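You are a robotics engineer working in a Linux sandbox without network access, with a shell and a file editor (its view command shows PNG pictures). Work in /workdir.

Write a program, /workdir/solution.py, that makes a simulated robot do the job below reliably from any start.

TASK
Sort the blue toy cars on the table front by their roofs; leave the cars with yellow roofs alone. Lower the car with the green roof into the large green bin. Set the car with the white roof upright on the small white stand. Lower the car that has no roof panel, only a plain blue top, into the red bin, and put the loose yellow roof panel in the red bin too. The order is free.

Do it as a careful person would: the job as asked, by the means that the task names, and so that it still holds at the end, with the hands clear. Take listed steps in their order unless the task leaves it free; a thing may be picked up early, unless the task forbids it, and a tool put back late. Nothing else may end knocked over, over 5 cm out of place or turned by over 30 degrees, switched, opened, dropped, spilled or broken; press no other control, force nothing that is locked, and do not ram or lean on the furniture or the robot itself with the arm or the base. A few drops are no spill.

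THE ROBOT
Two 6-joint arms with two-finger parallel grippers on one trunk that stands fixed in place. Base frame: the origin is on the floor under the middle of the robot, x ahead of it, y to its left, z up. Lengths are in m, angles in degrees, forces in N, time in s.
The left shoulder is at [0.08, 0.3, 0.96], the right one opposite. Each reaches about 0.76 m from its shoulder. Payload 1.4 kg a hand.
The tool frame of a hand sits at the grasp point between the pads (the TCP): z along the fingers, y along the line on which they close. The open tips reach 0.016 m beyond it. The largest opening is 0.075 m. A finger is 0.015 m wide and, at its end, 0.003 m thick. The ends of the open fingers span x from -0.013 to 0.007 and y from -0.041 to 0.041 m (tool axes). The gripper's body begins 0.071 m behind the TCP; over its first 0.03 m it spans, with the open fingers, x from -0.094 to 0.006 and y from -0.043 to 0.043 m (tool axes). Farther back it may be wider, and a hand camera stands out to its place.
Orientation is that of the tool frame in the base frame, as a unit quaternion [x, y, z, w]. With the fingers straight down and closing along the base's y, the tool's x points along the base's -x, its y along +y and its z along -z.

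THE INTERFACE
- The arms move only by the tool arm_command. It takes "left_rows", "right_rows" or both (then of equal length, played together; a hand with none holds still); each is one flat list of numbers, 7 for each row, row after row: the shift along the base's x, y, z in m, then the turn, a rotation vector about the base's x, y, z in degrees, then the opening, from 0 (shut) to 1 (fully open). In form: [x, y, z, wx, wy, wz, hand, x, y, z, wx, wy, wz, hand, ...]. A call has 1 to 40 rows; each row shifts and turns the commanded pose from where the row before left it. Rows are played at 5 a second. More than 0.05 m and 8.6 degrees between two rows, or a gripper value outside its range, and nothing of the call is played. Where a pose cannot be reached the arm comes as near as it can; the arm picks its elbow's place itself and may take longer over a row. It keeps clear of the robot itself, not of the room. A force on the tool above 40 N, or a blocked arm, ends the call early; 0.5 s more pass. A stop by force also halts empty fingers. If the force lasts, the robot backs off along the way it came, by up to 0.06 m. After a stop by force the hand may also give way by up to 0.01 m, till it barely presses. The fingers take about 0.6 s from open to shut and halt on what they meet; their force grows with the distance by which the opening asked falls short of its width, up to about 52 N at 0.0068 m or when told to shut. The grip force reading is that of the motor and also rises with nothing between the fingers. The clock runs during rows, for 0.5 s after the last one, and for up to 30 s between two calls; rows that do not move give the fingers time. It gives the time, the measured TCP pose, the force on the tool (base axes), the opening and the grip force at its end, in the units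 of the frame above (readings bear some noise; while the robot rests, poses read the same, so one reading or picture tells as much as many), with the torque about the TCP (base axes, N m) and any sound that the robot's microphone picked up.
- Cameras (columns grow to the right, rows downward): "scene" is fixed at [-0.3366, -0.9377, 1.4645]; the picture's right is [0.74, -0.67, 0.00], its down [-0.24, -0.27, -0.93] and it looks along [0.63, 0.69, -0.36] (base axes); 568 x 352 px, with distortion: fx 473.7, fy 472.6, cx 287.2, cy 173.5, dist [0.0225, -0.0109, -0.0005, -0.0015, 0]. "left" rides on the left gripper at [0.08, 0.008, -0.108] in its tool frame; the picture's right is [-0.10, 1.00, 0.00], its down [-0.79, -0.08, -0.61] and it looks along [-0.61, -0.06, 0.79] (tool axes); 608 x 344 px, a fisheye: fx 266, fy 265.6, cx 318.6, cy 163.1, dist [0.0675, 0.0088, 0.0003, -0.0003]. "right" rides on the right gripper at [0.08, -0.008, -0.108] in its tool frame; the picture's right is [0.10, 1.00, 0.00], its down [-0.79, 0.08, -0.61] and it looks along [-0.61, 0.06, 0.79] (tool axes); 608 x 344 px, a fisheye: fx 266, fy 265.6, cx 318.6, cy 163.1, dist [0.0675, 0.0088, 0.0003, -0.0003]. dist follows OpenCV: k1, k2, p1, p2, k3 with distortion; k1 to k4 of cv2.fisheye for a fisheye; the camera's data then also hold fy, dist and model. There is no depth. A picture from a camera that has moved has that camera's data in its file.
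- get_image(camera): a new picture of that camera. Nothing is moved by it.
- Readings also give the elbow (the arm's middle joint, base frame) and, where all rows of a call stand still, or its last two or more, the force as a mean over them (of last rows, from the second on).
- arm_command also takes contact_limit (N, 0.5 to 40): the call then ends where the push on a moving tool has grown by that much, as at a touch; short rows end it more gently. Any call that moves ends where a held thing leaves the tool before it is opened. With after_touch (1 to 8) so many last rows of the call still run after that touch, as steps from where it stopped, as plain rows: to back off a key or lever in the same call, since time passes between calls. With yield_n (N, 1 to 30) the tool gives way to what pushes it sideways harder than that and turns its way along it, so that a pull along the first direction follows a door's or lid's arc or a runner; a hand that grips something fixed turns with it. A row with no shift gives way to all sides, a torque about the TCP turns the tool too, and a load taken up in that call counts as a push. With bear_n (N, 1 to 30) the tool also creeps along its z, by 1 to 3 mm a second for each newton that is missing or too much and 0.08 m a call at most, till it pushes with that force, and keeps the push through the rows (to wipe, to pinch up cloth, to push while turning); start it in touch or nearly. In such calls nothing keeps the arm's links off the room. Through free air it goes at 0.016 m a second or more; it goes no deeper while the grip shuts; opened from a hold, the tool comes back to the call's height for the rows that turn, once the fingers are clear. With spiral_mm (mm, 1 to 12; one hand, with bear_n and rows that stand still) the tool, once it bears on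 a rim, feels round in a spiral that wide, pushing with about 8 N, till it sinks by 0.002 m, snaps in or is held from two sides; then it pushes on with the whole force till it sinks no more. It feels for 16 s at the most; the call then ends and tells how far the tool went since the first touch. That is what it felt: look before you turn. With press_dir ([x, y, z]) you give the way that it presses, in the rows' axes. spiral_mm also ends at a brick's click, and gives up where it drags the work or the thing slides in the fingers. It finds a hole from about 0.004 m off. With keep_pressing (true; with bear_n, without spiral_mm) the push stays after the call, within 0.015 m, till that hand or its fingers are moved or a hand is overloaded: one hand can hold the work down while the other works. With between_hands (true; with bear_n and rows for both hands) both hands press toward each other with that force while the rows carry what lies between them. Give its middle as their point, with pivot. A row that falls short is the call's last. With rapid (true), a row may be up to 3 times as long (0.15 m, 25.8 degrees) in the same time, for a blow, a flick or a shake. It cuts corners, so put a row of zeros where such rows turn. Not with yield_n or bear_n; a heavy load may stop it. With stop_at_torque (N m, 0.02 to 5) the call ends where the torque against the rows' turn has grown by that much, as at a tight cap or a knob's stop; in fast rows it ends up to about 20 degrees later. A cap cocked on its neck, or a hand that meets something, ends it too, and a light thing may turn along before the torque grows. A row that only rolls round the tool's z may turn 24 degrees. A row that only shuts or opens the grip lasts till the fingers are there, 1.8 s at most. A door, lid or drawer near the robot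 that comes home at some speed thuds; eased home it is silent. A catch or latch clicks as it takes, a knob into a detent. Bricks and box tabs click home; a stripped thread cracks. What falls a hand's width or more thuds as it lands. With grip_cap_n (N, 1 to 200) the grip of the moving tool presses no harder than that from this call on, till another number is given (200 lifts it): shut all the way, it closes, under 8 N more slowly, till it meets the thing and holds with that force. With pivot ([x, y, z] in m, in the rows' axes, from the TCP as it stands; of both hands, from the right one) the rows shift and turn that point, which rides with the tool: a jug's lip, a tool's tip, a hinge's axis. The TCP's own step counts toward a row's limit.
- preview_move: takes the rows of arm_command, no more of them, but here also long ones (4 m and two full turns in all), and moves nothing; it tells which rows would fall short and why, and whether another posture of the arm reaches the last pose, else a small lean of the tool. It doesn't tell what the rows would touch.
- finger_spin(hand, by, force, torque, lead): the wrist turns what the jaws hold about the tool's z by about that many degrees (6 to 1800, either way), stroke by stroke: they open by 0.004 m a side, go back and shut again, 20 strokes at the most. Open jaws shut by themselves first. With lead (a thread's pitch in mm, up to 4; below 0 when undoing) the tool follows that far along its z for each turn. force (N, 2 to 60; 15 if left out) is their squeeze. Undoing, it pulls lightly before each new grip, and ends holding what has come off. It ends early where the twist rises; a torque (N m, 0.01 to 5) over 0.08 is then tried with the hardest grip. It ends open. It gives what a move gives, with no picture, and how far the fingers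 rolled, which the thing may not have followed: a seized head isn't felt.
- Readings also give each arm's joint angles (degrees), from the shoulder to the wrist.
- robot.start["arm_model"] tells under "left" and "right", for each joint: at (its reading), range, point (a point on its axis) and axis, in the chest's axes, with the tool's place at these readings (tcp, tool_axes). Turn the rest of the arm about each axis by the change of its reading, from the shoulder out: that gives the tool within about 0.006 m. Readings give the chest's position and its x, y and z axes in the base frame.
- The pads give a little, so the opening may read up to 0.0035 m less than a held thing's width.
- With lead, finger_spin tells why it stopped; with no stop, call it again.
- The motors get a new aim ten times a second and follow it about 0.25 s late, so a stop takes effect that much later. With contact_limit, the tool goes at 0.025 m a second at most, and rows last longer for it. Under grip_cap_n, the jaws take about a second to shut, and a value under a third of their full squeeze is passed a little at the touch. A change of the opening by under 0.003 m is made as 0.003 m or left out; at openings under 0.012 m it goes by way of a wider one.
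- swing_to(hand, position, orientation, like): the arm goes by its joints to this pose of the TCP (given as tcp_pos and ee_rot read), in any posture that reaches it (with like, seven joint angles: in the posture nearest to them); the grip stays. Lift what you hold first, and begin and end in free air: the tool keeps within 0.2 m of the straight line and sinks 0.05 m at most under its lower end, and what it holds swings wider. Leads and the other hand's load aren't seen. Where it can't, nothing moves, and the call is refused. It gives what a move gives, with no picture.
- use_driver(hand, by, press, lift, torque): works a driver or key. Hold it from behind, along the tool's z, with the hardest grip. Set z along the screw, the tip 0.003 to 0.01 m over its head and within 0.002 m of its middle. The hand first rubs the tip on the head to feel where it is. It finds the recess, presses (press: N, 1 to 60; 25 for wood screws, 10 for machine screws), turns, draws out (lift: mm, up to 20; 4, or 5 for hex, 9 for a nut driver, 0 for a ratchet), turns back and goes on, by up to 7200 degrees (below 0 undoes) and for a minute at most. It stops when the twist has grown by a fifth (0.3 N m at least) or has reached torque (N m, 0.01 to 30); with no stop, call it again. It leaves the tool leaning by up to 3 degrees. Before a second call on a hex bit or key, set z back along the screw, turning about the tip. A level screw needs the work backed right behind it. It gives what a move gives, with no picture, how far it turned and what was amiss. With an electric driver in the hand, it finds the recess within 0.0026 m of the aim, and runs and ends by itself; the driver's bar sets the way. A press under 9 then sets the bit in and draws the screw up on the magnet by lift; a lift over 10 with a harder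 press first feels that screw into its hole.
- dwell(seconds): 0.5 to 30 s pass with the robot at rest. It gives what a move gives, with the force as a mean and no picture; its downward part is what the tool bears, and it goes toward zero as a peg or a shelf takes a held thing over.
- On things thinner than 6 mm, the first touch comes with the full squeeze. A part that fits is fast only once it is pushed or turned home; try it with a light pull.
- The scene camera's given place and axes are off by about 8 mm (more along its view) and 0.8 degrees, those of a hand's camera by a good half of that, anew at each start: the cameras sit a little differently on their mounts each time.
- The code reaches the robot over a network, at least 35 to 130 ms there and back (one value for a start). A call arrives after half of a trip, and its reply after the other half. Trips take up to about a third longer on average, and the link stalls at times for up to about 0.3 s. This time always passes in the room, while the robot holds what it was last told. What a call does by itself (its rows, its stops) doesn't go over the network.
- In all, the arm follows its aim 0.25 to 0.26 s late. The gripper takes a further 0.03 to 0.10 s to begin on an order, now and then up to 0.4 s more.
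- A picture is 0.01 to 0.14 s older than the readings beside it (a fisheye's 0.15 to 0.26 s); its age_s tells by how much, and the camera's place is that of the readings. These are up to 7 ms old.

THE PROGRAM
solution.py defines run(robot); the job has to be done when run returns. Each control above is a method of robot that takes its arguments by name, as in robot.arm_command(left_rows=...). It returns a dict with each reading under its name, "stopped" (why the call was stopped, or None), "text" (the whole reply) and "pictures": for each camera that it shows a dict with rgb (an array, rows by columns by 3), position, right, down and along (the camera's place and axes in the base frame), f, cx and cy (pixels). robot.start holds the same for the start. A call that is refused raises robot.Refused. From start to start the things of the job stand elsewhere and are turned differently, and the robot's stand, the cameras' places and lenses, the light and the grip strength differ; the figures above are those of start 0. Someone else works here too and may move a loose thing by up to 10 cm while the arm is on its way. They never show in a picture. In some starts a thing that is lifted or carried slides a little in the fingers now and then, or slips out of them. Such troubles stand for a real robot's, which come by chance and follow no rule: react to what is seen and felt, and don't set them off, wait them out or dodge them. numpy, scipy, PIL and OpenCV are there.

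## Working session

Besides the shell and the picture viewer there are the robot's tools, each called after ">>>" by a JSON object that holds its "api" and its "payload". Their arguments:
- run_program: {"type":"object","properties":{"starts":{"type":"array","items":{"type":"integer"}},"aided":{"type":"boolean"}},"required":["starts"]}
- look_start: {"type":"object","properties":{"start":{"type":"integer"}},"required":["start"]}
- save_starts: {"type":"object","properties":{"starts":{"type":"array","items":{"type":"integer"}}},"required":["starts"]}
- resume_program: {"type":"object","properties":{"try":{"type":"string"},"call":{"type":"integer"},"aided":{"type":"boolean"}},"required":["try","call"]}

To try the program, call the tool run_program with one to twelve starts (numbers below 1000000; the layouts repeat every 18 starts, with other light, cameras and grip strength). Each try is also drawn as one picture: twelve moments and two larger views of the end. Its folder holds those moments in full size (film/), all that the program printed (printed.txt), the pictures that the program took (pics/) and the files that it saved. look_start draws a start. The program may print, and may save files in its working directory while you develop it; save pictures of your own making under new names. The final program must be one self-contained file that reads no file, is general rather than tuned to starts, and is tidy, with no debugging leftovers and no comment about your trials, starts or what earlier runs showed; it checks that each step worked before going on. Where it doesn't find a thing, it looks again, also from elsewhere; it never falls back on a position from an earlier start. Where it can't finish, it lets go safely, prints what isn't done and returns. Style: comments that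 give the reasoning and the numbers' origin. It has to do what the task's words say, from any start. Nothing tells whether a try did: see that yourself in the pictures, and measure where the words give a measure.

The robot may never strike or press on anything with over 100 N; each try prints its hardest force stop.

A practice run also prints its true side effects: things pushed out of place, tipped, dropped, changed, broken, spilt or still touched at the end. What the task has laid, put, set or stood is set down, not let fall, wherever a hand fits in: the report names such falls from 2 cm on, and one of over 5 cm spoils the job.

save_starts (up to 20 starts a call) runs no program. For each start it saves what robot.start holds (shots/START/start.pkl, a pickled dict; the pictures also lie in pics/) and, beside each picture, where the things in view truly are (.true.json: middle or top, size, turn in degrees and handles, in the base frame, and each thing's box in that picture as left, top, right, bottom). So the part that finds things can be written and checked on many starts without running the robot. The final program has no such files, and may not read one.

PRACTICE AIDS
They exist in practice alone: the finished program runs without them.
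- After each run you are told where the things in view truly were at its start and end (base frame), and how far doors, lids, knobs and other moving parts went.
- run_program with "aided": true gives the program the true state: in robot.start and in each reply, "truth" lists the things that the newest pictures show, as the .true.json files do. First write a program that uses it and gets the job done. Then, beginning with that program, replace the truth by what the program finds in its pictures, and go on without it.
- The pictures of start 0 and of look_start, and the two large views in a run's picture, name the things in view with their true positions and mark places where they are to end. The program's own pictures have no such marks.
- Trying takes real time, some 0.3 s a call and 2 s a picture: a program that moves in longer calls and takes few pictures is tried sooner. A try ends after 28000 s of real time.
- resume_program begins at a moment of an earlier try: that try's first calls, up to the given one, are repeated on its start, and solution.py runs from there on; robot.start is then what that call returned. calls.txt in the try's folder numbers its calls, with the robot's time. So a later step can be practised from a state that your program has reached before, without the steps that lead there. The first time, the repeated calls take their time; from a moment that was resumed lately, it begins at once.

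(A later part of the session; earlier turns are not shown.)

```bash
cd /workdir && cat src/50_world*
```

```text
# ---------------------------------------------------------------- where things are

def sigmas(x, y, z, tilt, turn):
    """Standard deviations of a pose in its own axes, from mm and degrees."""
    return np.array([x * MM, y * MM, z * MM, tilt * DEG, tilt * DEG, turn * DEG])


CAMERA_MOUNT = sigmas(2.5, 2.5, 6, 0.3, 0.3)  # the task gives about half of 8 mm and 0.8 degrees
WOBBLE = sigmas(1.5, 1.5, 1.5, 0.35, 0.35)  # what steady joint offsets leave unexplained
NUDGED = sigmas(3, 3, 0, 0, 2)  # allowed for in every look, so that a small shift is noticed
SHIFTED = sigmas(50, 50, 0, 0, 15)  # someone may move a thing by 10 cm
SLID = sigmas(2.5, 2.5, 2.5, 3, 3)  # a held thing may slide in the fingers
UNKNOWN = sigmas(50, 50, 0, 0, 60)
CAR_WEIGHT = 2.1  # N, from the arm's sag


class Thing:
    def __init__(self, name, shape, seated, weight=0.0, floor=0.0):
        self.name, self.shape, self.weight = name, shape, weight
        self.floor = floor  # by so much it raises what is put in or on it
        self.seated = seated  # how surely it lies level on its ground
        self.base = None  # its pose, in the base frame or its holder's tool frame; None: not known
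        self.holder = None
        self.slot = None  # where the filter keeps the correction of that pose


class World:
    """One Kalman filter over the poses of the things and the errors of both arms.

    The fingertips and cameras lie several degrees from where they are read. Each arm therefore has
    six joint offsets, an error of its camera's mount (seen from its own fingers), and a small wobble
    that changes with the posture. Every picture corrects these along with the things in it."""

    def __init__(self, robot):
        self.robot = robot
        self.chance = np.random.default_rng(0)
        self.arms = [Arm(robot, hand) for hand in HANDS]
        self.state, self.spread = np.zeros(0), np.zeros((0, 0))
        for arm in self.arms:
            arm.offsets, arm.mount_error, arm.wobble = (
                self.new_slot(sigma) for sigma in (np.full(6, 2.5 * DEG), CAMERA_MOUNT, WOBBLE))
            arm.wobble_at = arm.q
            # The offsets turn the fingertips by degrees, but shift them by millimetres only.
            for ahead in (0.3, 0.55):
                goal = leaning(ahead, arm.points[0, 1], BENCH + 0.1, 0, 25 * DEG)
                q = minimise(lambda q: gap(goal, arm.tool(q)) * LEVER / MM, [arm.home], 15)[0][0]
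                fit = Fit(goal, np.eye(6) * (LEVER == 1) / (10 * MM), np.zeros(6), 1, 0)
                self.state, self.spread, _ = self.weighed(lambda state: self.tool(arm, q, state), fit)
        # A car may stand with a wheel on the loose panel, so it is less surely level than the rest.
        level, wheeled = sigmas(0, 0, 0.5, 0.2, 0), sigmas(0, 0, 1.5, 1.8, 0)
        self.green_bin = Thing('the green bin', bin_shape(GREEN), level, floor=5 * MM)
        self.red_bin = Thing('the red bin', bin_shape(RED), level, floor=5 * MM)
        self.green_car = Thing('the car with the green roof', car_shape(GREEN), wheeled, CAR_WEIGHT)
        self.white_car = Thing('the car with the white roof', car_shape(WHITE), wheeled, CAR_WEIGHT)
        self.plain_car = Thing('the car with no roof panel', car_shape(BLUE), wheeled, CAR_WEIGHT)
        self.panel = Thing('the loose yellow roof panel', Shape([(YELLOW, roof_panel(0, 0))], YELLOW), level)
        self.stand = Thing('the white stand', stand_shape(), level, floor=31 * MM)
        self.things = [self.green_bin, self.red_bin, self.green_car, self.white_car, self.plain_car,
                       self.panel, self.stand]
        for thing in self.things:
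            thing.slot = self.new_slot(UNKNOWN)
        self.feet = np.zeros((0, 2))
        self.fence = self.bench = None
        for arm in self.arms:
            arm.rest = self.postures_for(arm, leaning(0.27, arm.points[0, 1], BENCH + 0.28, 0, 28 * DEG)[None])[0][0]

    def new_slot(self, sigma):
        self.state, self.spread = np.pad(self.state, (0, 6)), np.pad(self.spread, (0, 6))
        self.spread[-6:, -6:] = np.diag(sigma ** 2)
        return slice(len(self.state) - 6, len(self.state))

    def known(self):
        return [thing for thing in self.things if thing.base is not None]

    def tool(self, arm, q=None, state=None):
        """The true pose of the tool at these joint readings."""
        q, state = arm.q if q is None else q, self.state if state is None else state
        return arm.tool(q + state[..., arm.offsets]) @ pose_of(state[..., arm.wobble])

    def limb(self, arm, q):
        """Eight points along the forearm and the wrist."""
        joints = moved(arm.links(q + self.state[arm.offsets])[..., 2:5, :, :], arm.points[2:5, None])[..., 0, :]
        elbow, wrist, motor = np.moveaxis(joints, -2, 0)
        return np.stack([*np.linspace(elbow, wrist, 6), (wrist + motor) / 2, motor], -2)

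    def postures_for(self, arm, tools):
        """The nearest that the arm comes to each of these poses, and how far off that is (mm squared)."""
        seeds = np.tile(np.array([0, 25, 80, 70, 90, 0]) * DEG, (len(tools), 1))
        seeds[:, 0] = np.arctan2(*(tools[:, 1::-1, 3] - arm.points[0, 1::-1]).T) * arm.axes[0, 2]
        roll = step_of(inverse(arm.tool(seeds)) @ tools)[:, 5]
        seeds[:, 5] = np.clip(roll * np.sign(arm.axes[5] @ arm.home_tool[:3, 2]), *arm.limits[:, 5])
        return minimise(lambda q: joined(gap(tools[:, None], self.tool(arm, q)) * LEVER / MM, arm.strain(q)), seeds, 16)

    def other(self, arm):
        return self.arms[1 - self.arms.index(arm)]

    def held_by(self, arm):
        return next((thing for thing in self.things if thing.holder is arm), None)

    def grasp(self, thing):
        """The pose of a held thing in the tool frame."""
        return thing.base @ pose_of(self.state[thing.slot])

    def mark_out(self, thing):
        """The things of the job stand on the bench, so what lies between them is bench. Between them
        and the robot there is nothing that stands higher."""
        self.feet = np.vstack([self.feet, moved(self.pose(thing), thing.shape.corners)[:, :2]])
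        self.bench = ConvexHull(self.feet).equations
        self.fence = ConvexHull(np.vstack([self.feet, [(-0.2, -0.7), (0.3, -0.7), (-0.2, 0.7), (0.3, 0.7)]])).equations

    def outside(self, points, bench=False):
        lines = self.bench if bench else self.fence
        return (points[..., :2] @ lines[:, :2].T + lines[:, 2]).max(-1)

    def camera(self, arm, state=None):
        state = self.state if state is None else state
        return self.tool(arm, None, state) @ arm.mount @ pose_of(state[..., arm.mount_error])

    def pose(self, thing, state=None):
        state = self.state if state is None else state
        pose = thing.base @ pose_of(state[..., thing.slot])
        return self.tool(thing.holder, None, state) @ pose if thing.holder else pose

    def put(self, thing, base, sigma, holder=None):
        """Starts the estimate of the thing anew."""
        thing.base, thing.holder = base, holder
        self.state[thing.slot] = self.spread[thing.slot] = self.spread[:, thing.slot] = 0
        self.spread[thing.slot, thing.slot] = np.diag(sigma ** 2)

    def slope(self, pose_at, pose, state):
        """The step from the pose to pose_at(state), and how it changes with the state."""
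        steps = step_of(inverse(pose) @ pose_at(state + 1e-6 * np.eye(len(state) + 1, len(state), -1)))
        return steps[0], (steps[1:] - steps[0]).T / 1e-6

    def doubt(self, pose_at):
        """The covariance of pose_at(state), in its own axes."""
        slope = self.slope(pose_at, pose_at(self.state), self.state)[1]
        return slope @ self.spread @ slope.T

    def weighed(self, pose_at, fit):
        """The iterated Kalman update by one fit: new state, new covariance, and the chi-square."""
        state = self.state
        for _ in range(3):
            step, slope = self.slope(pose_at, fit.pose, state)
            rows = fit.rows @ slope
            news = fit.values - fit.rows @ step + rows @ (state - self.state)
            weight = np.linalg.inv(rows @ self.spread @ rows.T + np.eye(len(rows)))
            gain = self.spread @ rows.T @ weight
            state = self.state + gain @ news
        spread = self.spread - gain @ rows @ self.spread
        return state, (spread + spread.T) / 2, news @ weight @ news

    def in_view(self, arm, but=None):
        """All that is known to be around, in the frame of that arm's camera."""
        scene = [(thing.shape, self.pose(thing)) for thing in self.known() if thing is not but]
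        for other in self.arms:
            tool = self.tool(other)
            scene += [(other.fingers, tool), (HAND_BODY, tool)]
        back = inverse(self.camera(arm))
        return [(shape, back @ pose) for shape, pose in scene]

    def seen_by(self, arm, thing):
        return lambda state: inverse(self.camera(arm, state)) @ self.pose(thing, state)

    def look(self, arm):
        """Takes a picture with that hand and learns from it. Returns the things that it confirms."""
        picture = Picture(self.robot.get_image(camera=arm.hand)['pictures'][arm.hand])
        for each in self.arms:
            each.fingers = fingers_shape(max(each.width, 0.2 * MM))
            keep = np.exp(-np.abs(each.q - each.wobble_at).max() / (30 * DEG))
            self.state[each.wobble] *= keep
            self.spread[each.wobble] *= keep
            self.spread[:, each.wobble] *= keep
            self.spread[each.wobble, each.wobble] += np.diag(WOBBLE ** 2) * (1.01 - keep ** 2)
            each.wobble_at = each.q
        load = self.held_by(arm)
        if load:
            self.spread[load.slot, load.slot] += np.diag((SLID / 5) ** 2)
        self.check_mount(arm, picture)
        back = inverse(self.camera(arm))
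        nearest = sorted(self.known(), key=lambda thing: norm((back @ self.pose(thing))[:3, 3]) / thing.shape.radius)
        seen = [thing for thing in nearest if self.track(arm, picture, thing)]
        seen += [thing for thing in nearest if thing not in seen and self.track(arm, picture, thing, far=True)]
        seen += self.discover(arm, picture)
        if self.stand.base is None and self.discover_stand(arm, picture):
            seen.append(self.stand)
        self.last_picture = picture
        return seen

    def check_mount(self, arm, picture):
        if any(thing.holder is arm for thing in self.things):
            return  # a held thing hides the fingertips, and the pads give

        def fingers_at(state):
            return inverse(arm.mount @ pose_of(state[..., arm.mount_error]))
        pose = fingers_at(self.state)
        fit = picture.fit(arm.fingers, pose, self.doubt(fingers_at), [(HAND_BODY, pose)], self.chance)
        if fit and fit.agreement > 0.75:
            self.state, self.spread, _ = self.weighed(fingers_at, fit)

    def track(self, arm, picture, thing, far=False):
        """Confirms a known thing near where it is expected or, with far, follows it to where it went."""
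        pose_at, others = self.seen_by(arm, thing), self.in_view(arm, thing)
        pose, doubt = pose_at(self.state), self.doubt(pose_at)
        if norm(pose[:3, 3]) > 0.7:
            return False
        if far and not thing.holder and thing is not self.stand:
            pose = picture.locate(thing.shape, pose, doubt + np.diag(SHIFTED ** 2), others, self.chance)
            if pose is None:
                return False
        allowance = np.diag(((SLID if thing.holder else NUDGED) * (1 + 1.5 * far)) ** 2)
        fit = picture.fit(thing.shape, pose, doubt + allowance, others, self.chance)
        if not self.convincing(picture, thing, fit, others, strict=far):
            return False
        state, spread, surprise = self.weighed(pose_at, fit)
        if surprise < 22:  # chi-square with six degrees of freedom: 1 in 1000
            self.state, self.spread = state, spread
            return True
        return self.convincing(picture, thing, fit, others, strict=True) and self.adopt(arm, thing, fit)

    def convincing(self, picture, thing, fit, others, strict):
        if fit and thing is self.stand:  # about half of its edges are lost in its own shadow
            return fit.agreement > 0.42 and fit.points >= (26 if strict else 14)
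        if fit is None or fit.agreement < (0.72 if strict else 0.55):
            return False
        if strict and fit.points < (22 if thing is self.panel else 45):
            return False
        body, roof = picture.paint_shares(thing.shape, fit.pose, others)
        if thing.shape.colour == BLUE and strict and not roof > 0.5:
            return False
        return body > 0.6

    def adopt(self, arm, thing, fit):
        """Takes the thing to be where the fit shows it, if it could rest there."""
        before = thing.base, thing.holder, self.state.copy(), self.spread.copy()
        pose = self.camera(arm) @ fit.pose
        if thing.holder:
            self.put(thing, inverse(self.tool(thing.holder)) @ pose, sigmas(10, 10, 10, 10, 10), thing.holder)
        else:
            self.put(thing, self.at_rest(thing, pose), thing.seated + UNKNOWN)
        state, spread, surprise = self.weighed(self.seen_by(arm, thing), fit)
        if surprise < 22:
            self.state, self.spread = state, spread
            if not thing.holder and not self.support(thing, pose):
                self.mark_out(thing)
        else:
            thing.base, thing.holder, self.state, self.spread = before
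        return surprise < 22

    def support(self, thing, pose):
        """The bin or the stand over which the thing is at that pose; None for the bench."""
        for under in (self.green_bin, self.red_bin, self.stand):
            if under.base is not None and not thing.floor:
                middle = moved(inverse(self.pose(under)) @ pose, thing.shape.middle[None])[0]
                if (np.abs(middle[:2]) < under.shape.high[:2]).all():
                    return under
        return None

    def at_rest(self, thing, pose):
        under = self.support(thing, pose)
        return upright(*pose[:2, 3], BENCH + (under.floor if under else 0), heading_of(pose))

    def discover(self, arm, picture):
        """Tries the things that are still missing on the patches of colour that nothing known explains."""
        found, stray = [], {}
        for colour in (GREEN, RED, BLUE, YELLOW):
            stray[colour] = self.unexplained(arm, picture, colour)
            left = cv2.morphologyEx(stray[colour], cv2.MORPH_OPEN, np.ones((3, 3)))
            for _ in range(6):
                missing = [t for t in self.things if t.base is None and t.shape.colour == colour]
                count, labels, stats, middles = cv2.connectedComponentsWithStats(left)
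                if not missing or count < 2:
                    break
                number = 1 + stats[1:, 4].argmax()
                patch = (labels == number).astype(np.uint8)
                left[patch > 0] = 0
                if colour == YELLOW:  # a roof on one of the other cars has their blue around it
                    rim = cv2.dilate(patch, np.ones((9, 9))) > patch
                    if stray[BLUE][rim].mean() > 0.12:
                        continue
                thing = self.identify(arm, picture, missing, middles[number], stats[number, 4])
                if thing:
                    found.append(thing)
                    stray[colour] = self.unexplained(arm, picture, colour)
                    left |= patch & cv2.morphologyEx(stray[colour], cv2.MORPH_OPEN, np.ones((7, 7)))
        return found

    def unexplained(self, arm, picture, colour):
        mask = (picture.paint == colour).astype(np.uint8)
        rows, columns = np.nonzero(mask[::2, ::2])
        which = picture.first_hits(self.in_view(arm), picture.rays(np.stack([columns, rows], 1) * 2))[1]
        explained = np.zeros_like(mask)
        explained[rows[which >= 0] * 2, columns[which >= 0] * 2] = 1
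        return mask & ~cv2.dilate(explained, np.ones((5, 5)))

    def identify(self, arm, picture, missing, pixel, area):
        shape, camera = missing[0].shape, self.camera(arm)
        ray = camera[:3, :3] @ picture.rays(pixel)
        distance = (BENCH + shape.middle[2] - camera[2, 3]) / min(ray[2], -1e-3)
        # The patch, in squares of the shape's radius; a whole thing covers about 1 to 2 of them.
        size = area * (distance / picture.focal[0] / shape.radius) ** 2
        if distance > 0.7 or not 0.2 < size < 5:
            return None
        guess = upright(*(camera[:3, 3] + distance * ray)[:2], BENCH, 0)
        others, wide = self.in_view(arm), UNKNOWN * np.where(LEVER == 1, shape.radius / 0.15, 1)
        doubt = self.doubt(lambda state: inverse(self.camera(arm, state)) @ guess)
        rough = picture.locate(shape, inverse(camera) @ guess, doubt + np.diag(wide ** 2), others, self.chance)
        if rough is None:
            return None
        guess, fits = camera @ rough, []
        doubt = self.doubt(lambda state: inverse(self.camera(arm, state)) @ guess)
        for thing in missing:
            for turn in (0, np.pi / 2) if thing is self.panel else (0, np.pi):
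                flip = upright(0, 0, 0, turn)
                axes = np.kron(np.eye(2), flip[:3, :3])
                spread = axes.T @ doubt @ axes + np.diag((thing.seated + 2.5 * NUDGED) ** 2)
                fit = picture.fit(thing.shape, rough @ flip, spread, others, self.chance)
                if self.convincing(picture, thing, fit, others, strict=True):
                    fits.append((fit, thing))
        fit, thing = max(fits, key=lambda pair: pair[0].agreement, default=(None, None))
        return thing if fit and self.adopt(arm, thing, fit) else None

    def discover_stand(self, arm, picture):
        """The stand and its shadow make a grey island on the bench. Its outline is tried on each island."""
        dark, camera, others = picture.cues[DARK], self.camera(arm), self.in_view(arm)
        relief = dark - cv2.morphologyEx(cv2.GaussianBlur(dark, (0, 0), 1.5), cv2.MORPH_OPEN, np.ones((45, 45)))
        fits = []
        for bridge in (15, 3):
            grey = cv2.morphologyEx((relief > 0.2).astype(np.uint8), cv2.MORPH_CLOSE, np.ones((bridge, bridge)))
            count, labels, stats, _ = cv2.connectedComponentsWithStats(grey)
            for number in range(1, count):
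                ray = camera[:3, :3] @ picture.rays(stats[number, :2] + stats[number, 2:4] / 2)
                distance = (BENCH + 0.025 - camera[2, 3]) / min(ray[2], -1e-3)
                size = stats[number, 4] * (distance / picture.focal[0] / self.stand.shape.radius) ** 2
                if distance > 0.6 or not 0.25 < size < 2.5 or (picture.paint[labels == number] < WHITE).mean() > 0.1:
                    continue
                for turn in np.arange(0, 180, 15) * DEG:
                    guess = inverse(camera) @ upright(*(camera[:3, 3] + distance * ray)[:2], BENCH, turn)
                    spread = np.diag(sigmas(16, 16, 4, 0.5, 8) ** 2)
                    fit = picture.fit(self.stand.shape, guess, spread, others, self.chance)
                    if self.convincing(picture, self.stand, fit, others, strict=True):
                        fits.append(fit)
        return bool(fits) and self.adopt(arm, self.stand, max(fits, key=lambda fit: fit.agreement))
```

```bash
cd /workdir && cat src/60_room* src/70_plan*
```

```text
# ---------------------------------------------------------------- free space

WANTED = 20 * MM  # the clearance that is aimed at: several times the arm's error in following a path
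RUNG = 12.5 * MM
TOP = BENCH + 0.29  # at this height a hand and its load pass over everything


def beads(*knots):
    """Spheres (x, y, z, radius; given in mm) strung so closely that no wall of a bin fits between them."""
    spheres = [knots[0]]
    for start, end in zip(np.array(knots[:-1], float), np.array(knots[1:], float)):
        count = 1 + int(norm(end[:3] - start[:3]) / (9 + min(start[3], end[3])))
        spheres += list(np.linspace(start, end, count + 1)[1:])
    return np.array(spheres) * MM


FINGER = np.vstack([beads((3, 3, 13, 3), (2, 4, -10, 4.5), (-4, 11, -50, 11), (-80, 11, -53, 11)),
                    beads((-3, 3, 13, 3), (-16, 3, -1, 4), (-40, 6, -34, 6))])
PALM = np.vstack([beads((-83, -32, -70, 12), (-5, -32, -70, 12), (-5, 32, -70, 12), (-83, 32, -70, 12),
                        (-83, -20, -70, 12)), beads((-44, 0, -100, 36), (-44, 0, -185, 38))])
CAR_BEADS = beads((66, 22, 24, 17), (48, 25, 24, 17), (-50, 25, 24, 17), (-65, 22, 24, 17), (-65, -22, 24, 17),
                  (-50, -25, 24, 17), (48, -25, 24, 17), (66, -22, 24, 17), (66, 0, 24, 17))
PANEL_BEADS = beads((17, 22, 6, 6), (-17, 22, 6, 6), (-17, -22, 6, 6), (17, -22, 6, 6), (17, 11, 6, 6))


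class Room:
    """What one arm has to keep clear of, as the world is now believed to be."""

    def __init__(self, world, arm, but=None, alone=False):
        self.world, self.arm = world, arm
        self.load = world.held_by(arm)
        self.obstacles = [(thing.shape, inverse(world.pose(thing)))
                          for thing in world.known() if thing not in (but, self.load)]
        self.other = np.zeros((0, 4))
        other = world.other(arm)
        self.avoid(other, other.rest if alone else other.q)

    def avoid(self, other, q):
        """Adds the other arm in that posture, as a few large spheres."""
        hand = moved(self.world.tool(other, q), np.array([(-20, 0, -25), (-44, 0, -85), (83, 0, -110)]) * MM)
        spheres = np.column_stack([np.vstack([hand, self.world.limb(other, q)]), [0.06, 0.075, 0.02] + [0.045] * 8])
        self.other = np.vstack([self.other, spheres])

    def distance(self, points, low):
        """From each point to the nearest obstacle. The bench does not count for the first (low) ones."""
        nearest = (np.sqrt((points ** 2).sum(-1)[..., None] - 2 * points @ self.other[:, :3].T
                           + (self.other[:, :3] ** 2).sum(1) + 1e-9) - self.other[:, 3] - WANTED).min(-1)
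        for shape, back in self.obstacles:
            nearest = np.minimum(nearest, shape.distance(moved(back, points)))
        if self.world.fence is not None:
            # What stands outside the things of the job is not known: it counts as 0.08 m high from
            # 0.04 m out, rising to 0.22 m, the height of the tallest tool on the bench.
            outside = self.world.outside(points) - 0.04
            above = points[..., 2] - BENCH - np.clip(0.08 + 2 * outside, 0.08, 0.22)
            nearest = np.minimum(nearest, np.maximum(-outside, 0.6 * above))
        nearest[..., low:] = np.minimum(nearest[..., low:], points[..., low:, 2] - BENCH)
        return nearest

    def hand_clearance(self, q, width, landing=True):
        """The room around each sphere of the hand and arm. In a landing the fingers may near the bench."""
        camera = self.arm.mount[:3, 3] / MM
        finger = FINGER + np.multiply.outer(np.broadcast_to(width, q.shape[:-1]), [[0, 0.5, 0, 0]])
        body = np.vstack([PALM, beads((5, 0, -108, 5), (*camera, 5)), beads((*camera, 16))])
        tool = self.world.tool(self.arm, q)
        points = np.concatenate([moved(tool, finger[..., :3]), moved(tool, finger[..., :3] * [1, -1, 1]),
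                                 moved(tool, body[:, :3]), self.world.limb(self.arm, q)], -2)
        return self.distance(points, 2 * len(FINGER) * landing) - np.concatenate([FINGER[:, 3], FINGER[:, 3], body[:, 3], [0.04] * 8])

    def load_clearance(self, thing, pose, landing=True):
        spheres = PANEL_BEADS if thing is self.world.panel else CAR_BEADS
        return self.distance(moved(pose, spheres[:, :3]), len(spheres) * landing) - spheres[:, 3]

    def clearance(self, q):
        """As hand_clearance, with the fingers and the load as they are now."""
        room = self.hand_clearance(q, self.arm.width, landing=False)
        if self.load is None:
            return room
        pose = self.world.tool(self.arm, q) @ self.world.grasp(self.load)
        return joined(room, self.load_clearance(self.load, pose, landing=False))

    def rise(self, q):
        """Yields postures one above the other: straight up for 25 mm, then giving way more and more."""
        start, room, height = self.world.tool(self.arm, q), self.clearance(q), 0
        while start[2, 3] + height < TOP:
            height += RUNG
            free = over(height - 25 * MM)
            give = sigmas(1, 1, 1, 0.7, 0.7) + free * np.array([0.12, 0.12, 0, 1.5, 1.5, 1.5])
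            wanted, last = np.minimum(WANTED + 0.2 * free, room + 0.3 * free), q
            q = minimise(lambda q: joined(
                (gap(self.world.tool(self.arm, q), start) - [0, 0, height, 0, 0, 0]) / give,
                over(wanted - self.clearance(q)) / (1.5 * MM), self.arm.strain(q), (q - last) / (6 * DEG)),
                [q], 4)[0][0]
            yield q

    def above(self, q, height):
        """The posture on the rise from q that is so much higher."""
        for _, q in zip(range(round(height / RUNG)), self.rise(q)):
            pass
        return q

    def line_is_clear(self, first, last):
        """Near its ends the line may be as tight as they are, farther from them it must be roomier."""
        line = np.linspace(first, last, 40)
        tools = self.world.tool(self.arm, line)
        way = np.append(0, np.cumsum(norm(gap(tools[1:], tools[:-1]) * LEVER)))[:, None]
        room = self.clearance(line)
        wanted = np.minimum(1.7 * WANTED, np.minimum(room[0] + 0.4 * way, room[-1] + 0.4 * (way[-1] - way)))
        return (room > wanted - 4 * MM).all()

    def route(self, goal):
        """Postures from here to the goal: both ends are raised until the line between them is clear."""
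        ends = [[self.arm.q], [goal]]
        rises = [self.rise(self.arm.q), self.rise(goal)]
        while not self.line_is_clear(ends[0][-1], ends[1][-1]):
            for side in np.argsort([self.world.tool(self.arm, end[-1])[2, 3] for end in ends]):
                higher = next(rises[side], None)
                if higher is not None:
                    ends[side].append(higher)
                    break
            else:
                if not all(self.line_is_clear(end[-1], self.arm.rest) for end in ends):
                    raise Trouble(f'there is no clear way for the {self.arm.hand} arm')
                ends[0].append(self.arm.rest)
                break
        return ends[0][1:] + ends[1][::-1]

    def viewpoint(self, point, aside=None):
        """A posture that looks down at the point from about 0.25 m; with aside, from that far on its own side."""
        side = np.sign(self.arm.points[0, 1])
        ahead = unit(np.array([0, -0.22, 1]))  # the fingers hide the lower half of the picture

        def misfit(q):
            tool = self.world.tool(self.arm, q)
            camera = tool @ self.arm.mount
            ray = point - camera[..., :3, 3]
            apart = side * (tool[..., 1, 3] - point[1]) - (-1 if aside is None else aside)
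            return joined((unit(ray) - camera[..., :3, :3] @ ahead) / (5 * DEG), (norm(ray) - 0.25) / 0.05,
                          (unit(ray)[..., 2] + 0.8) / 0.12, over(-apart) / 0.01, over(0.22 - tool[..., 0, 3]) / 0.01,
                          over(BENCH + 0.16 - tool[..., 2, 3]) / 0.01, over(2.5 * WANTED - self.clearance(q)) / 0.008,
                          self.arm.strain(q), (q - self.arm.rest) / (50 * DEG))
        postures, costs = minimise(misfit, self.arm.rest + np.outer([-0.8, 0, 0.8], [1, 0, 0, 0, 0, 0]), 30)
        return postures[costs.argmin()]


# ---------------------------------------------------------------- planning a move of one thing

OPEN = 0.075
TIP = np.array([(x, y, 0.016) for x in (-0.005, 0.006) for y in (-0.5, 0.5)])  # y is in openings


def crowding(clearance):
    return (over(WANTED - clearance) / (8 * MM)) ** 2


class Grip:
    """A way to take a thing. In its frame z points out of the thing and the fingers close along y;
    its origin is where the lowest corner of the fingertips belongs. The hand may lean about y."""

    def __init__(self, frame, width, leeway, dislike=0.0):
        self.frame, self.width, self.leeway, self.dislike = frame, width, leeway, dislike

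    def misfit(self, tool):
        """For the tool's pose in the thing's frame."""
        local = inverse(self.frame) @ tool
        tips = moved(local, TIP * [1, self.width, 1])
        along, across, _ = np.moveaxis(tips.mean(-2), -1, 0)
        lean = np.arctan2(local[..., 0, 2], -local[..., 2, 2])
        return np.stack([tips[..., 2].min(-1) / (0.2 * MM), across / (0.2 * MM), (along / self.leeway) ** 2 * 3,
                         along / self.leeway, local[..., 0, 1] / (0.4 * DEG), local[..., 2, 1] / (1.5 * DEG),
                         (lean - 20 * DEG) / (18 * DEG), over(np.abs(lean - 33 * DEG) - 53 * DEG) / DEG,
                         self.dislike + 0 * lean], -1)


def grips_of(thing):
    """A car is 84 mm wide, so it is taken by its cabin, with the fingertips just above its shoulders.
    A roof panel, on a car or loose, can also be taken by its front and rear edges."""
    if thing.shape.colour == YELLOW:
        ways = [(0, 0, 0, 0.057, 1), (0, 0, 90, 0.045, 0)]
    elif thing.shape.paints[-1] == BLUE:
        ways = [(-14, 49, 0, 0.052, 0)]
    else:
        ways = [(-16, 49, 0, 0.057, 0), (-18, 57, 90, 0.045, 6)]
    return [Grip(upright(x * MM, 0, z * MM, (turn + half) * DEG), width, 10 * MM, dislike)
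            for x, z, turn, width, dislike in ways for half in (0, 180)]


class Site:
    """Where a thing is to rest: at the frame's origin, either way round, give or take so much."""

    def __init__(self, frame, shift, turn, tilt, fall, opening=OPEN, on_bench=False):
        self.frame, self.opening, self.on_bench = frame, opening, on_bench
        self.shift, self.turn, self.tilt, self.fall = shift * MM, turn * DEG, tilt * DEG, fall * MM
        self.roomy = shift > 5

    def samples(self, chance, count):
        x, y = chance.normal(0, min(self.shift, 0.06) * 0.7, (2, count))
        turn = chance.normal(0, min(self.turn, 4), count) + np.pi * chance.integers(2, size=count)
        return self.frame @ upright(x, y, 0, turn)

    def misfit(self, room, thing, pose, tool, width):
        local = inverse(self.frame) @ pose
        lowest = moved(local, thing.shape.corners)[..., 2].min(-1) - thing.shape.low[2]
        tips = moved(inverse(self.frame) @ tool, TIP * [1, width, 1])[..., 2].min(-1)
        fall = moved(local, thing.shape.middle[None])[..., 0, 2] - thing.shape.middle[2]
        # From 2 cm on it is a drop, not a setting down.
        terms = [local[..., :2, 3] / self.shift, local[..., 1, 0] / self.turn, local[..., :2, 2] / self.tilt,
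                 lowest / self.fall, over(fall - 14 * MM) / (1.5 * MM), over(-np.minimum(lowest, tips)) / (0.2 * MM)]
        if self.roomy:
            clearance = room.load_clearance(thing, pose)
            terms.append(crowding(clearance))
        if self.on_bench:  # well away from the other things, so that the hand gets at them
            edge = room.world.outside(moved(pose, thing.shape.corners), bench=True).max(-1)
            terms += [over(edge + 15 * MM) / (2 * MM), over(0.07 - clearance) / 0.04]
        return joined(*terms)


def exactly(pose):
    return Site(pose, 0.2, 0.2, 0.2, 0.2)


def site_in(world, home):
    """The stand's lips leave a car 3 mm each way. In a bin the fingers open no more than they must."""
    frame = world.pose(home) @ upright(0, 0, home.floor, 0)
    return Site(frame, 0.5, 0.7, 1.5, 0.5) if home is world.stand else Site(frame, 30, 1e4, 3.5, 2, opening=12 * MM)


def site_on_bench(world, near=None):
    """Any free place among the things or, with near, about that pose."""
    if near is not None:
        return Site(near, 12, 8, 1.5, 0.5, on_bench=True)
    return Site(upright(*world.feet.mean(0), BENCH, 0), 120, 1e4, 0.5, 0.5, on_bench=True)


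def posture_misfit(room, q, width):
    """Crowding, joints near their limits, and less than 15 mm of reach to spare for corrections."""
    spare = 0.516 * (1 - np.cos((q[..., 2] - STRAIGHT_ELBOW) / 2))  # upper arm and forearm are 0.516 m
    return joined(crowding(room.hand_clearance(q, min(OPEN, width))), room.arm.strain(q), over(15 * MM - spare) / (3 * MM))


class Plan:
    def __init__(self, cost, arm, grip, grasp, postures):
        self.cost, self.arm, self.grip, self.grasp, self.postures = cost, arm, grip, grasp, postures


def plans_for(world, arm, thing, source, target):
    """For each grip the best way to take the thing at the source and set it down at the target."""
    room, chance, plans = Room(world, arm, but=None if source.on_bench else thing, alone=True), world.chance, []
    for grip in grips_of(thing):
        count = 60
        lean, along = chance.uniform(-10 * DEG, 85 * DEG, count), chance.uniform(-1, 1, count) * grip.leeway
        grasps = grip.frame @ leaning(along - 0.016 * np.sin(lean), 0, 0.016 * np.cos(lean) + 0.004, 0, lean)
        starts = source.samples(chance, count) if source.roomy else source.frame
        tools = np.concatenate([starts @ grasps, target.samples(chance, count) @ grasps])
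        postures, costs = world.postures_for(arm, tools)
        hopeful = np.argsort(costs[:count] + costs[count:])[:40]
        if (costs[:count] + costs[count:]).min() > 60 ** 2:
            continue

        def misfit(x):
            grasp, terms = pose_of(x[..., 12:] * [.2, .2, .2, 1, 1, 1]), []
            grasp = grip.frame @ leaning(0, 0, 0, 0, 30 * DEG) @ grasp
            for site, q in ((source, x[..., :6]), (target, x[..., 6:12])):
                tool = world.tool(arm, q)
                terms += [site.misfit(room, thing, tool @ inverse(grasp), tool, grip.width),
                          posture_misfit(room, q, grip.width + site.opening)]
            return joined(grip.misfit(grasp), *terms)
        steps = step_of(inverse(grip.frame @ leaning(0, 0, 0, 0, 30 * DEG)) @ grasps) / [.2, .2, .2, 1, 1, 1]
        x = np.hstack([postures[:count], postures[count:], steps])[hopeful]
        for keep, rounds in ((10, 0), (3, 15), (1, 40)):
            x, costs = minimise(misfit, x, rounds)
            x, costs = x[np.argsort(costs)[:keep]], np.sort(costs)
        grasp = grip.frame @ leaning(0, 0, 0, 0, 30 * DEG) @ pose_of(x[0, 12:] * [.2, .2, .2, 1, 1, 1])
        plans.append(Plan(costs[0], arm, grip, grasp, (x[0, :6], x[0, 6:12])))
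    return plans


def best_plan(world, thing, source, target):
    plans = [plan for arm in world.arms for plan in plans_for(world, arm, thing, source, target)]
    return min(plans, key=lambda plan: plan.cost, default=Plan(np.inf, None, None, None, None))


def posture_to_take(world, thing, plan, seed):
    """The plan's grasp, fitted to where the thing is now believed to be. Also returns its cost."""
    room, back = Room(world, plan.arm, but=thing), inverse(world.pose(thing))

    def misfit(q):
        grasp = back @ world.tool(plan.arm, q)
        return joined(plan.grip.misfit(grasp), gap(grasp, plan.grasp) / sigmas(2, 2, 2, 0.7, 0.7),
                      posture_misfit(room, q, OPEN))
    postures, costs = minimise(misfit, [seed], 12)
    return postures[0], costs[0]


def posture_to_set_down(world, thing, site, seed=None):
    """The same for a held thing and its site. Without a seed, postures all over the site are tried."""
    arm, grasp = thing.holder, world.grasp(thing)
    room = Room(world, arm)

    def misfit(q):
        tool = world.tool(arm, q)
        return joined(site.misfit(room, thing, tool @ grasp, tool, arm.width),
                      posture_misfit(room, q, arm.width + site.opening))
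    seeds = world.postures_for(arm, site.samples(world.chance, 40) @ inverse(grasp))[0] if seed is None else [seed]
    postures, costs = minimise(misfit, seeds, 20)
    return postures[costs.argmin()], costs.min()
```

```bash
cd /workdir && cat src/80_job* dev/trace.py dev/rec.py; ls dev runs
```

```text
# ---------------------------------------------------------------- the job

# The first looks of each hand: distance from its shoulder, height over the bench, heading (outward), lean.
SURVEY = [(0.22, 0.28, 20, 24), (0.26, 0.29, -15, 30), (0.36, 0.27, -45, 33), (0.48, 0.22, -28, 43)]
TOO_COSTLY = 400  # a plan of this cost grazes something or drops its load by more than 4 cm
DETOUR = 30  # the cost that is put on setting a thing down on the way


class Moved(Trouble):
    """Something is no longer where it was when the plan was made."""


class Job:
    def __init__(self, robot):
        world = self.world = World(robot)
        # The panel goes in before the car, which would leave it no room on the bin's floor.
        self.homes = {world.green_car: world.green_bin, world.panel: world.red_bin,
                      world.plain_car: world.red_bin, world.white_car: world.stand}
        self.done = set()

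    def go(self, arm, q, pace=1.0):
        arm.follow(Room(self.world, arm).route(q), pace)

    def survey(self):
        world = self.world
        for arm in world.arms:  # a hand may begin low among the things, so it first goes straight up
            height = world.tool(arm)[2, 3]
            arm.follow([q for q in Room(world, arm).rise(arm.q) if world.tool(arm, q)[2, 3] < BENCH + 0.2]
                       + [arm.rest])
        for arm in world.arms:
            side = np.sign(arm.points[0, 1])
            for reach, height, heading, lean in SURVEY:
                heading *= side * DEG
                x, y = arm.points[0, :2] + reach * np.array([np.cos(heading), np.sin(heading)])
                arm.follow(world.postures_for(arm, leaning(x, y, BENCH + height, heading, lean * DEG)[None])[0], 1.5)
                world.look(arm)
            arm.follow([arm.rest], 1.5)

    def look_at(self, point, arm=None):
        arm = arm or self.world.arms[int(point[1] < 0)]
        self.make_way(self.world.other(arm))
        self.go(arm, Room(self.world, arm).viewpoint(point), 1.5)
        return self.world.look(arm)

    def make_way(self, arm):
        if np.abs(arm.q - arm.rest).max() > 3 * DEG:
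            self.go(arm, arm.rest, 1.5)

    def find(self, thing, near=None):
        """Looks along the bench front until the thing shows, beginning near that point."""
        spots = np.array([(x, y, BENCH) for x in (0.45, 0.65) for y in np.arange(-0.45, 0.5, 0.15)])
        if near is not None:
            spots = np.vstack([near, spots[np.argsort(norm(spots - near))]])
        for spot in spots:
            if thing.base is None:
                self.look_at(spot)
        if thing.base is None:
            raise Trouble(f'{thing.name} was not found')

    def inspect(self, thing):
        """A close look, so that the plan rests on where the thing is now."""
        self.find(thing)
        point = self.world.pose(thing)[:3, 3]
        if thing not in self.look_at(point):
            self.lose(thing)
            self.find(thing, point)

    def sort(self, thing):
        """One attempt to bring the thing to its home."""
        world, home = self.world, self.homes[thing]
        self.find(home)
        if thing is world.panel:
            self.uncover_panel()
        self.inspect(thing)
        direct = best_plan(world, thing, exactly(world.pose(thing)), site_in(world, home))
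        if direct.cost > DETOUR + 15:
            first, cost, place = self.detour(thing, home)
            if cost + DETOUR < min(direct.cost, TOO_COSTLY):
                self.move(thing, first, lambda: site_on_bench(world, place))
                direct = best_plan(world, thing, exactly(world.pose(thing)), site_in(world, home))
        self.move(thing, direct, lambda: site_in(world, home))
        if world.support(thing, world.pose(thing)) is not home:
            raise Trouble(f'{thing.name} did not stay where it was put')
        self.done.add(thing)

    def detour(self, thing, home):
        """A place on the bench from which the home is easy to reach: the plan to get there, the cost of
        both legs, and the place."""
        world = self.world
        second = best_plan(world, thing, site_on_bench(world), site_in(world, home))
        if second.arm is None:
            return second, np.inf, None
        place = world.at_rest(thing, world.tool(second.arm, second.postures[0]) @ inverse(second.grasp))
        first = best_plan(world, thing, exactly(world.pose(thing)), site_on_bench(world, place))
        return first, first.cost + second.cost, place

    def uncover_panel(self):
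        """The car with no roof may stand over the panel. Then it is set aside first."""
        world, car, panel = self.world, self.world.plain_car, self.world.panel
        if car in self.done or panel.base is not None and car.base is None:
            return
        self.inspect(car)
        if panel.base is not None:
            corners = moved(inverse(world.pose(car)) @ world.pose(panel), panel.shape.corners)
            if car.shape.distance(corners).min() > 15 * MM:
                return
        first, _, place = self.detour(car, world.red_bin)
        was = world.pose(car)[:3, 3]
        self.move(car, first, lambda: site_on_bench(world, place))
        self.find(panel, was)

    def move(self, thing, plan, site):
        """Carries the thing as planned. site() gives the place as it is believed to be at the time."""
        if plan.cost > TOO_COSTLY:
            raise Trouble(f'no safe way was found to move {thing.name}')
        world, arm = self.world, plan.arm
        helper = world.other(arm)
        if site().on_bench:
            self.make_way(helper)
        else:  # the load hides its home from the hand's own camera, so the other hand watches
            self.make_way(arm)
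            room = Room(world, helper)
            for q in np.linspace(*plan.postures, 4):
                room.avoid(arm, q)
                room.avoid(arm, Room(world, arm, alone=True).above(q, 0.15))
            self.go(helper, room.viewpoint(site().frame[:3, 3] + [0, 0, 0.03], aside=0.15), 1.5)
            world.look(helper)
        self.take(thing, plan)
        self.set_down(thing, site, plan.postures[1])

    def take(self, thing, plan):
        """Comes down in stages, with a look at each, shuts the fingers and lifts the thing a little."""
        world, arm, q = self.world, plan.arm, plan.postures[0]
        planned = world.pose(thing)
        arm.grip(1.0)
        for height in (0.05, 0, 0, 0, 0):
            q, cost = posture_to_take(world, thing, plan, q)
            change = gap(world.pose(thing), planned)
            if cost > TOO_COSTLY or norm(change[:3]) > 0.025 or norm(change[3:]) > 12 * DEG:
                raise Moved(f'{thing.name} has moved')
            self.go(arm, Room(world, arm).above(q, height), 1 if height else 0.5)
            arm.settle(2.5 * MM if height else 1.2 * MM)
            if thing not in world.look(arm):
                self.lose(thing)
                raise Moved(f'{thing.name} is not where it was')
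            off = gap(world.tool(arm, posture_to_take(world, thing, plan, q)[0]), world.tool(arm))
            if height == 0 and norm(off[:2]) < 3 * MM and abs(off[2]) < 1.2 * MM and norm(off[3:]) < 3 * DEG:
                break
        else:
            if norm(off[:2]) > 6 * MM or abs(off[2]) > 3 * MM:
                raise Trouble(f'the hand did not get into place around {thing.name}')
        arm.grip(0.0)
        if abs(arm.width - plan.grip.width) > 6 * MM:
            arm.grip(1.0)
            raise Trouble(f'the fingers missed {thing.name}')
        world.put(thing, inverse(world.tool(arm)) @ world.pose(thing), SLID, arm)
        arm.weight, arm.weight_at = thing.weight, moved(thing.base, thing.shape.middle[None])[0]
        self.go(arm, Room(world, arm).above(arm.q, 0.025), 0.5)
        self.check_hold(thing)

    def lose(self, thing):
        thing.last_seen = self.world.pose(thing)[:3, 3]
        thing.base = thing.holder = None

    def check_hold(self, thing):
        arm = thing.holder
        if thing not in self.world.look(arm) or arm.width < 0.02:
            raise Trouble(f'{thing.name} is not in the hand as it should be')

    def set_down(self, thing, site, q):
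        """Lowers the held thing in stages, lets its support take the weight, opens and withdraws."""
        world, arm = self.world, thing.holder
        helper, nest = world.other(arm), not site().roomy
        for height in (0.05, 0.0125, 0.0125, 0.0125, 0.0125) if nest else (0.025,) if site().on_bench else (0.14, 0.025):
            q, cost = posture_to_set_down(world, thing, site(), q)
            if cost > TOO_COSTLY / 4:
                q, cost = min((q, cost), posture_to_set_down(world, thing, site()), key=lambda pair: pair[1])
            if cost > TOO_COSTLY:
                raise Trouble(f'{thing.name} cannot be set down as it is held')
            self.go(arm, Room(world, arm).above(q, height), 1 if height > 0.04 else 0.6)
            if height < 0.04:
                arm.settle()
            self.check_hold(thing)
            if not site().on_bench:
                world.look(helper)
            q, cost = posture_to_set_down(world, thing, site(), q)
            off = gap(world.tool(arm, q), world.tool(arm))
            if nest and height < 0.04 and norm(off[:2]) < 1.5 * MM and abs(off[5]) < 1.5 * DEG:
                break
        # The thing goes down till it touches, and 2 mm more: the soft arm makes under 2 N of that.
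        tool = world.tool(arm, q)
        lowest = moved(tool @ world.grasp(thing), thing.shape.corners)[:, 2].min() - thing.shape.low[2]
        tool[2, 3] -= lowest - site().frame[2, 3] + 2 * MM
        down = minimise(lambda x: joined(gap(tool, world.tool(arm, x)) * LEVER / MM, (x - q) / DEG), [q], 4)[0][0]
        arm.follow([down], 0.3)
        arm.weight = 0.0
        arm.follow([down])
        world.look(arm)
        arm.grip(min(1.0, (arm.width + site().opening) / OPEN))
        world.put(thing, world.at_rest(thing, world.pose(thing)), thing.seated + 1.5 * NUDGED)
        self.go(arm, Room(world, arm, but=thing).above(arm.q, 0.04), 0.5)
        seen = world.look(arm)
        if thing not in seen:
            seen = self.look_at(world.pose(thing)[:3, 3], arm)
        if thing not in seen:
            self.lose(thing)
            raise Trouble(f'{thing.name} is not to be seen where it was put')

    def run(self):
        self.survey()
        for thing in self.homes:
            for _ in range(4):
                if thing not in self.done:
                    try:
                        self.sort(thing)
                    except Trouble as trouble:
                        print(trouble)
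                        if any(t.holder for t in self.homes):
                            return
        for arm in self.world.arms:
            self.make_way(arm)


def run(robot):
    Job(robot).run()

# ---- development only: a trace of the main steps
def _short(w): return {w.green_bin:'gbin',w.red_bin:'rbin',w.green_car:'green',w.white_car:'white',w.plain_car:'plain',w.panel:'panel',w.stand:'stand'}
_LOG=[]
def _log(*a):
    _LOG.append(' '.join(str(x) for x in a)); open('trace.txt','w').write('\n'.join(_LOG)+'\n')
_look=World.look
def look(w,arm):
    seen=_look(w,arm); S=_short(w); n=len(w.robot.log)-1
    w.robot.beliefs.append((n,arm.hand,{S[t]:(w.pose(t),t.holder and t.holder.hand) for t in w.known()},w.camera(arm),[w.tool(a) for a in w.arms],[S[t] for t in seen],[a.width for a in w.arms]))
    _log('  look#%d call %d'%(len(w.robot.beliefs)-1,n),arm.hand[0],'tcp',np.round(w.tool(arm)[:3,3],3),'w %.1f'%(arm.width/MM),*[S[t] for t in seen]); return seen
World.look=look
_best=best_plan
def best_plan(w,thing,a,b):
    p=_best(w,thing,a,b)
    if p.arm: L=inverse(p.grip.frame)@p.grasp; _log('plan',_short(w)[thing],p.arm.hand,'cost %.0f width %.0f lean %.0f'%(p.cost,p.grip.width/MM,np.arctan2(L[0,2],-L[2,2])/DEG),'bench'*a.on_bench,'->','bench'*b.on_bench)
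    else: _log('plan',_short(w)[thing],None)
    return p
World.look=look
_ti=Trouble.__init__
def _tinit(s,*a): _ti(s,*a); _log('TROUBLE',*a)
Trouble.__init__=_tinit
for _n in('take','set_down'):
    def _wrap(f,n):
        def g(s,thing,*a,**k): _log(n.upper(),_short(s.world)[thing]); return f(s,thing,*a,**k)
        return g
    setattr(Job,_n,_wrap(getattr(Job,_n),_n))


# ---- development only: records every call and reply
import pickle as _pickle, traceback as _tb, time as _time
np.set_printoptions(precision=3, suppress=True, linewidth=170)
class _Rec:
    def __init__(s, robot):
        s.beliefs = []; s._r = robot; s.Refused = robot.Refused; s.start = robot.start; s.log = [('start', {}, s._pack(robot.start))]
    def _pack(s, r):
        r = dict(r)
        if r.get('pictures'):
            r['pictures'] = {c: {**p, 'rgb': cv2.imencode('.png', p['rgb'])[1]} for c, p in r['pictures'].items()}
        return r
    def __getattr__(s, name):
        f = getattr(s._r, name)
        def call(**k):
            try: r = f(**k)
            except s.Refused as e:
                s.log.append((name, k, ('refused', str(e)))); raise
            s.log.append((name, k, s._pack(r))); return r
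        return call
_run = run
def run(robot):
    rec = _Rec(robot)
    try: _run(rec)
    except Exception: _tb.print_exc()
    _pickle.dump(rec.log, open('rec.pkl', 'wb')); _pickle.dump(rec.beliefs, open('beliefs.pkl', 'wb'))
dev:
bel.py
cam.py
camtruth.py
carve.npy
carve.py
crop.py
e1.py
e2.py
e3.py
e4.py
e5.py
e6.py
e7.py
err.py
exlib.py
exlib2.py
fiterr.py
gov.py
ident.py
ident2.py
kin.py
layouts.py
lib.py
logm.py
model3.py
mont.py
ov.py
ovl.py
plot.py
rec.py
recm.py
rect.py
refine.py
set3.py
sfm.pkl
sfm.py
t1.py
t2.py
tplan.py
trace.py
truth.py
tstand.py
tsurvey.py
x2.pkl

runs:
003_start1
004_start3
005_start3
006_start3
007_start3
008_start3
009_start1
009_start8
010_start0
011_start0
011_start14
011_start6
012_start0
013_start0
013_start14
```

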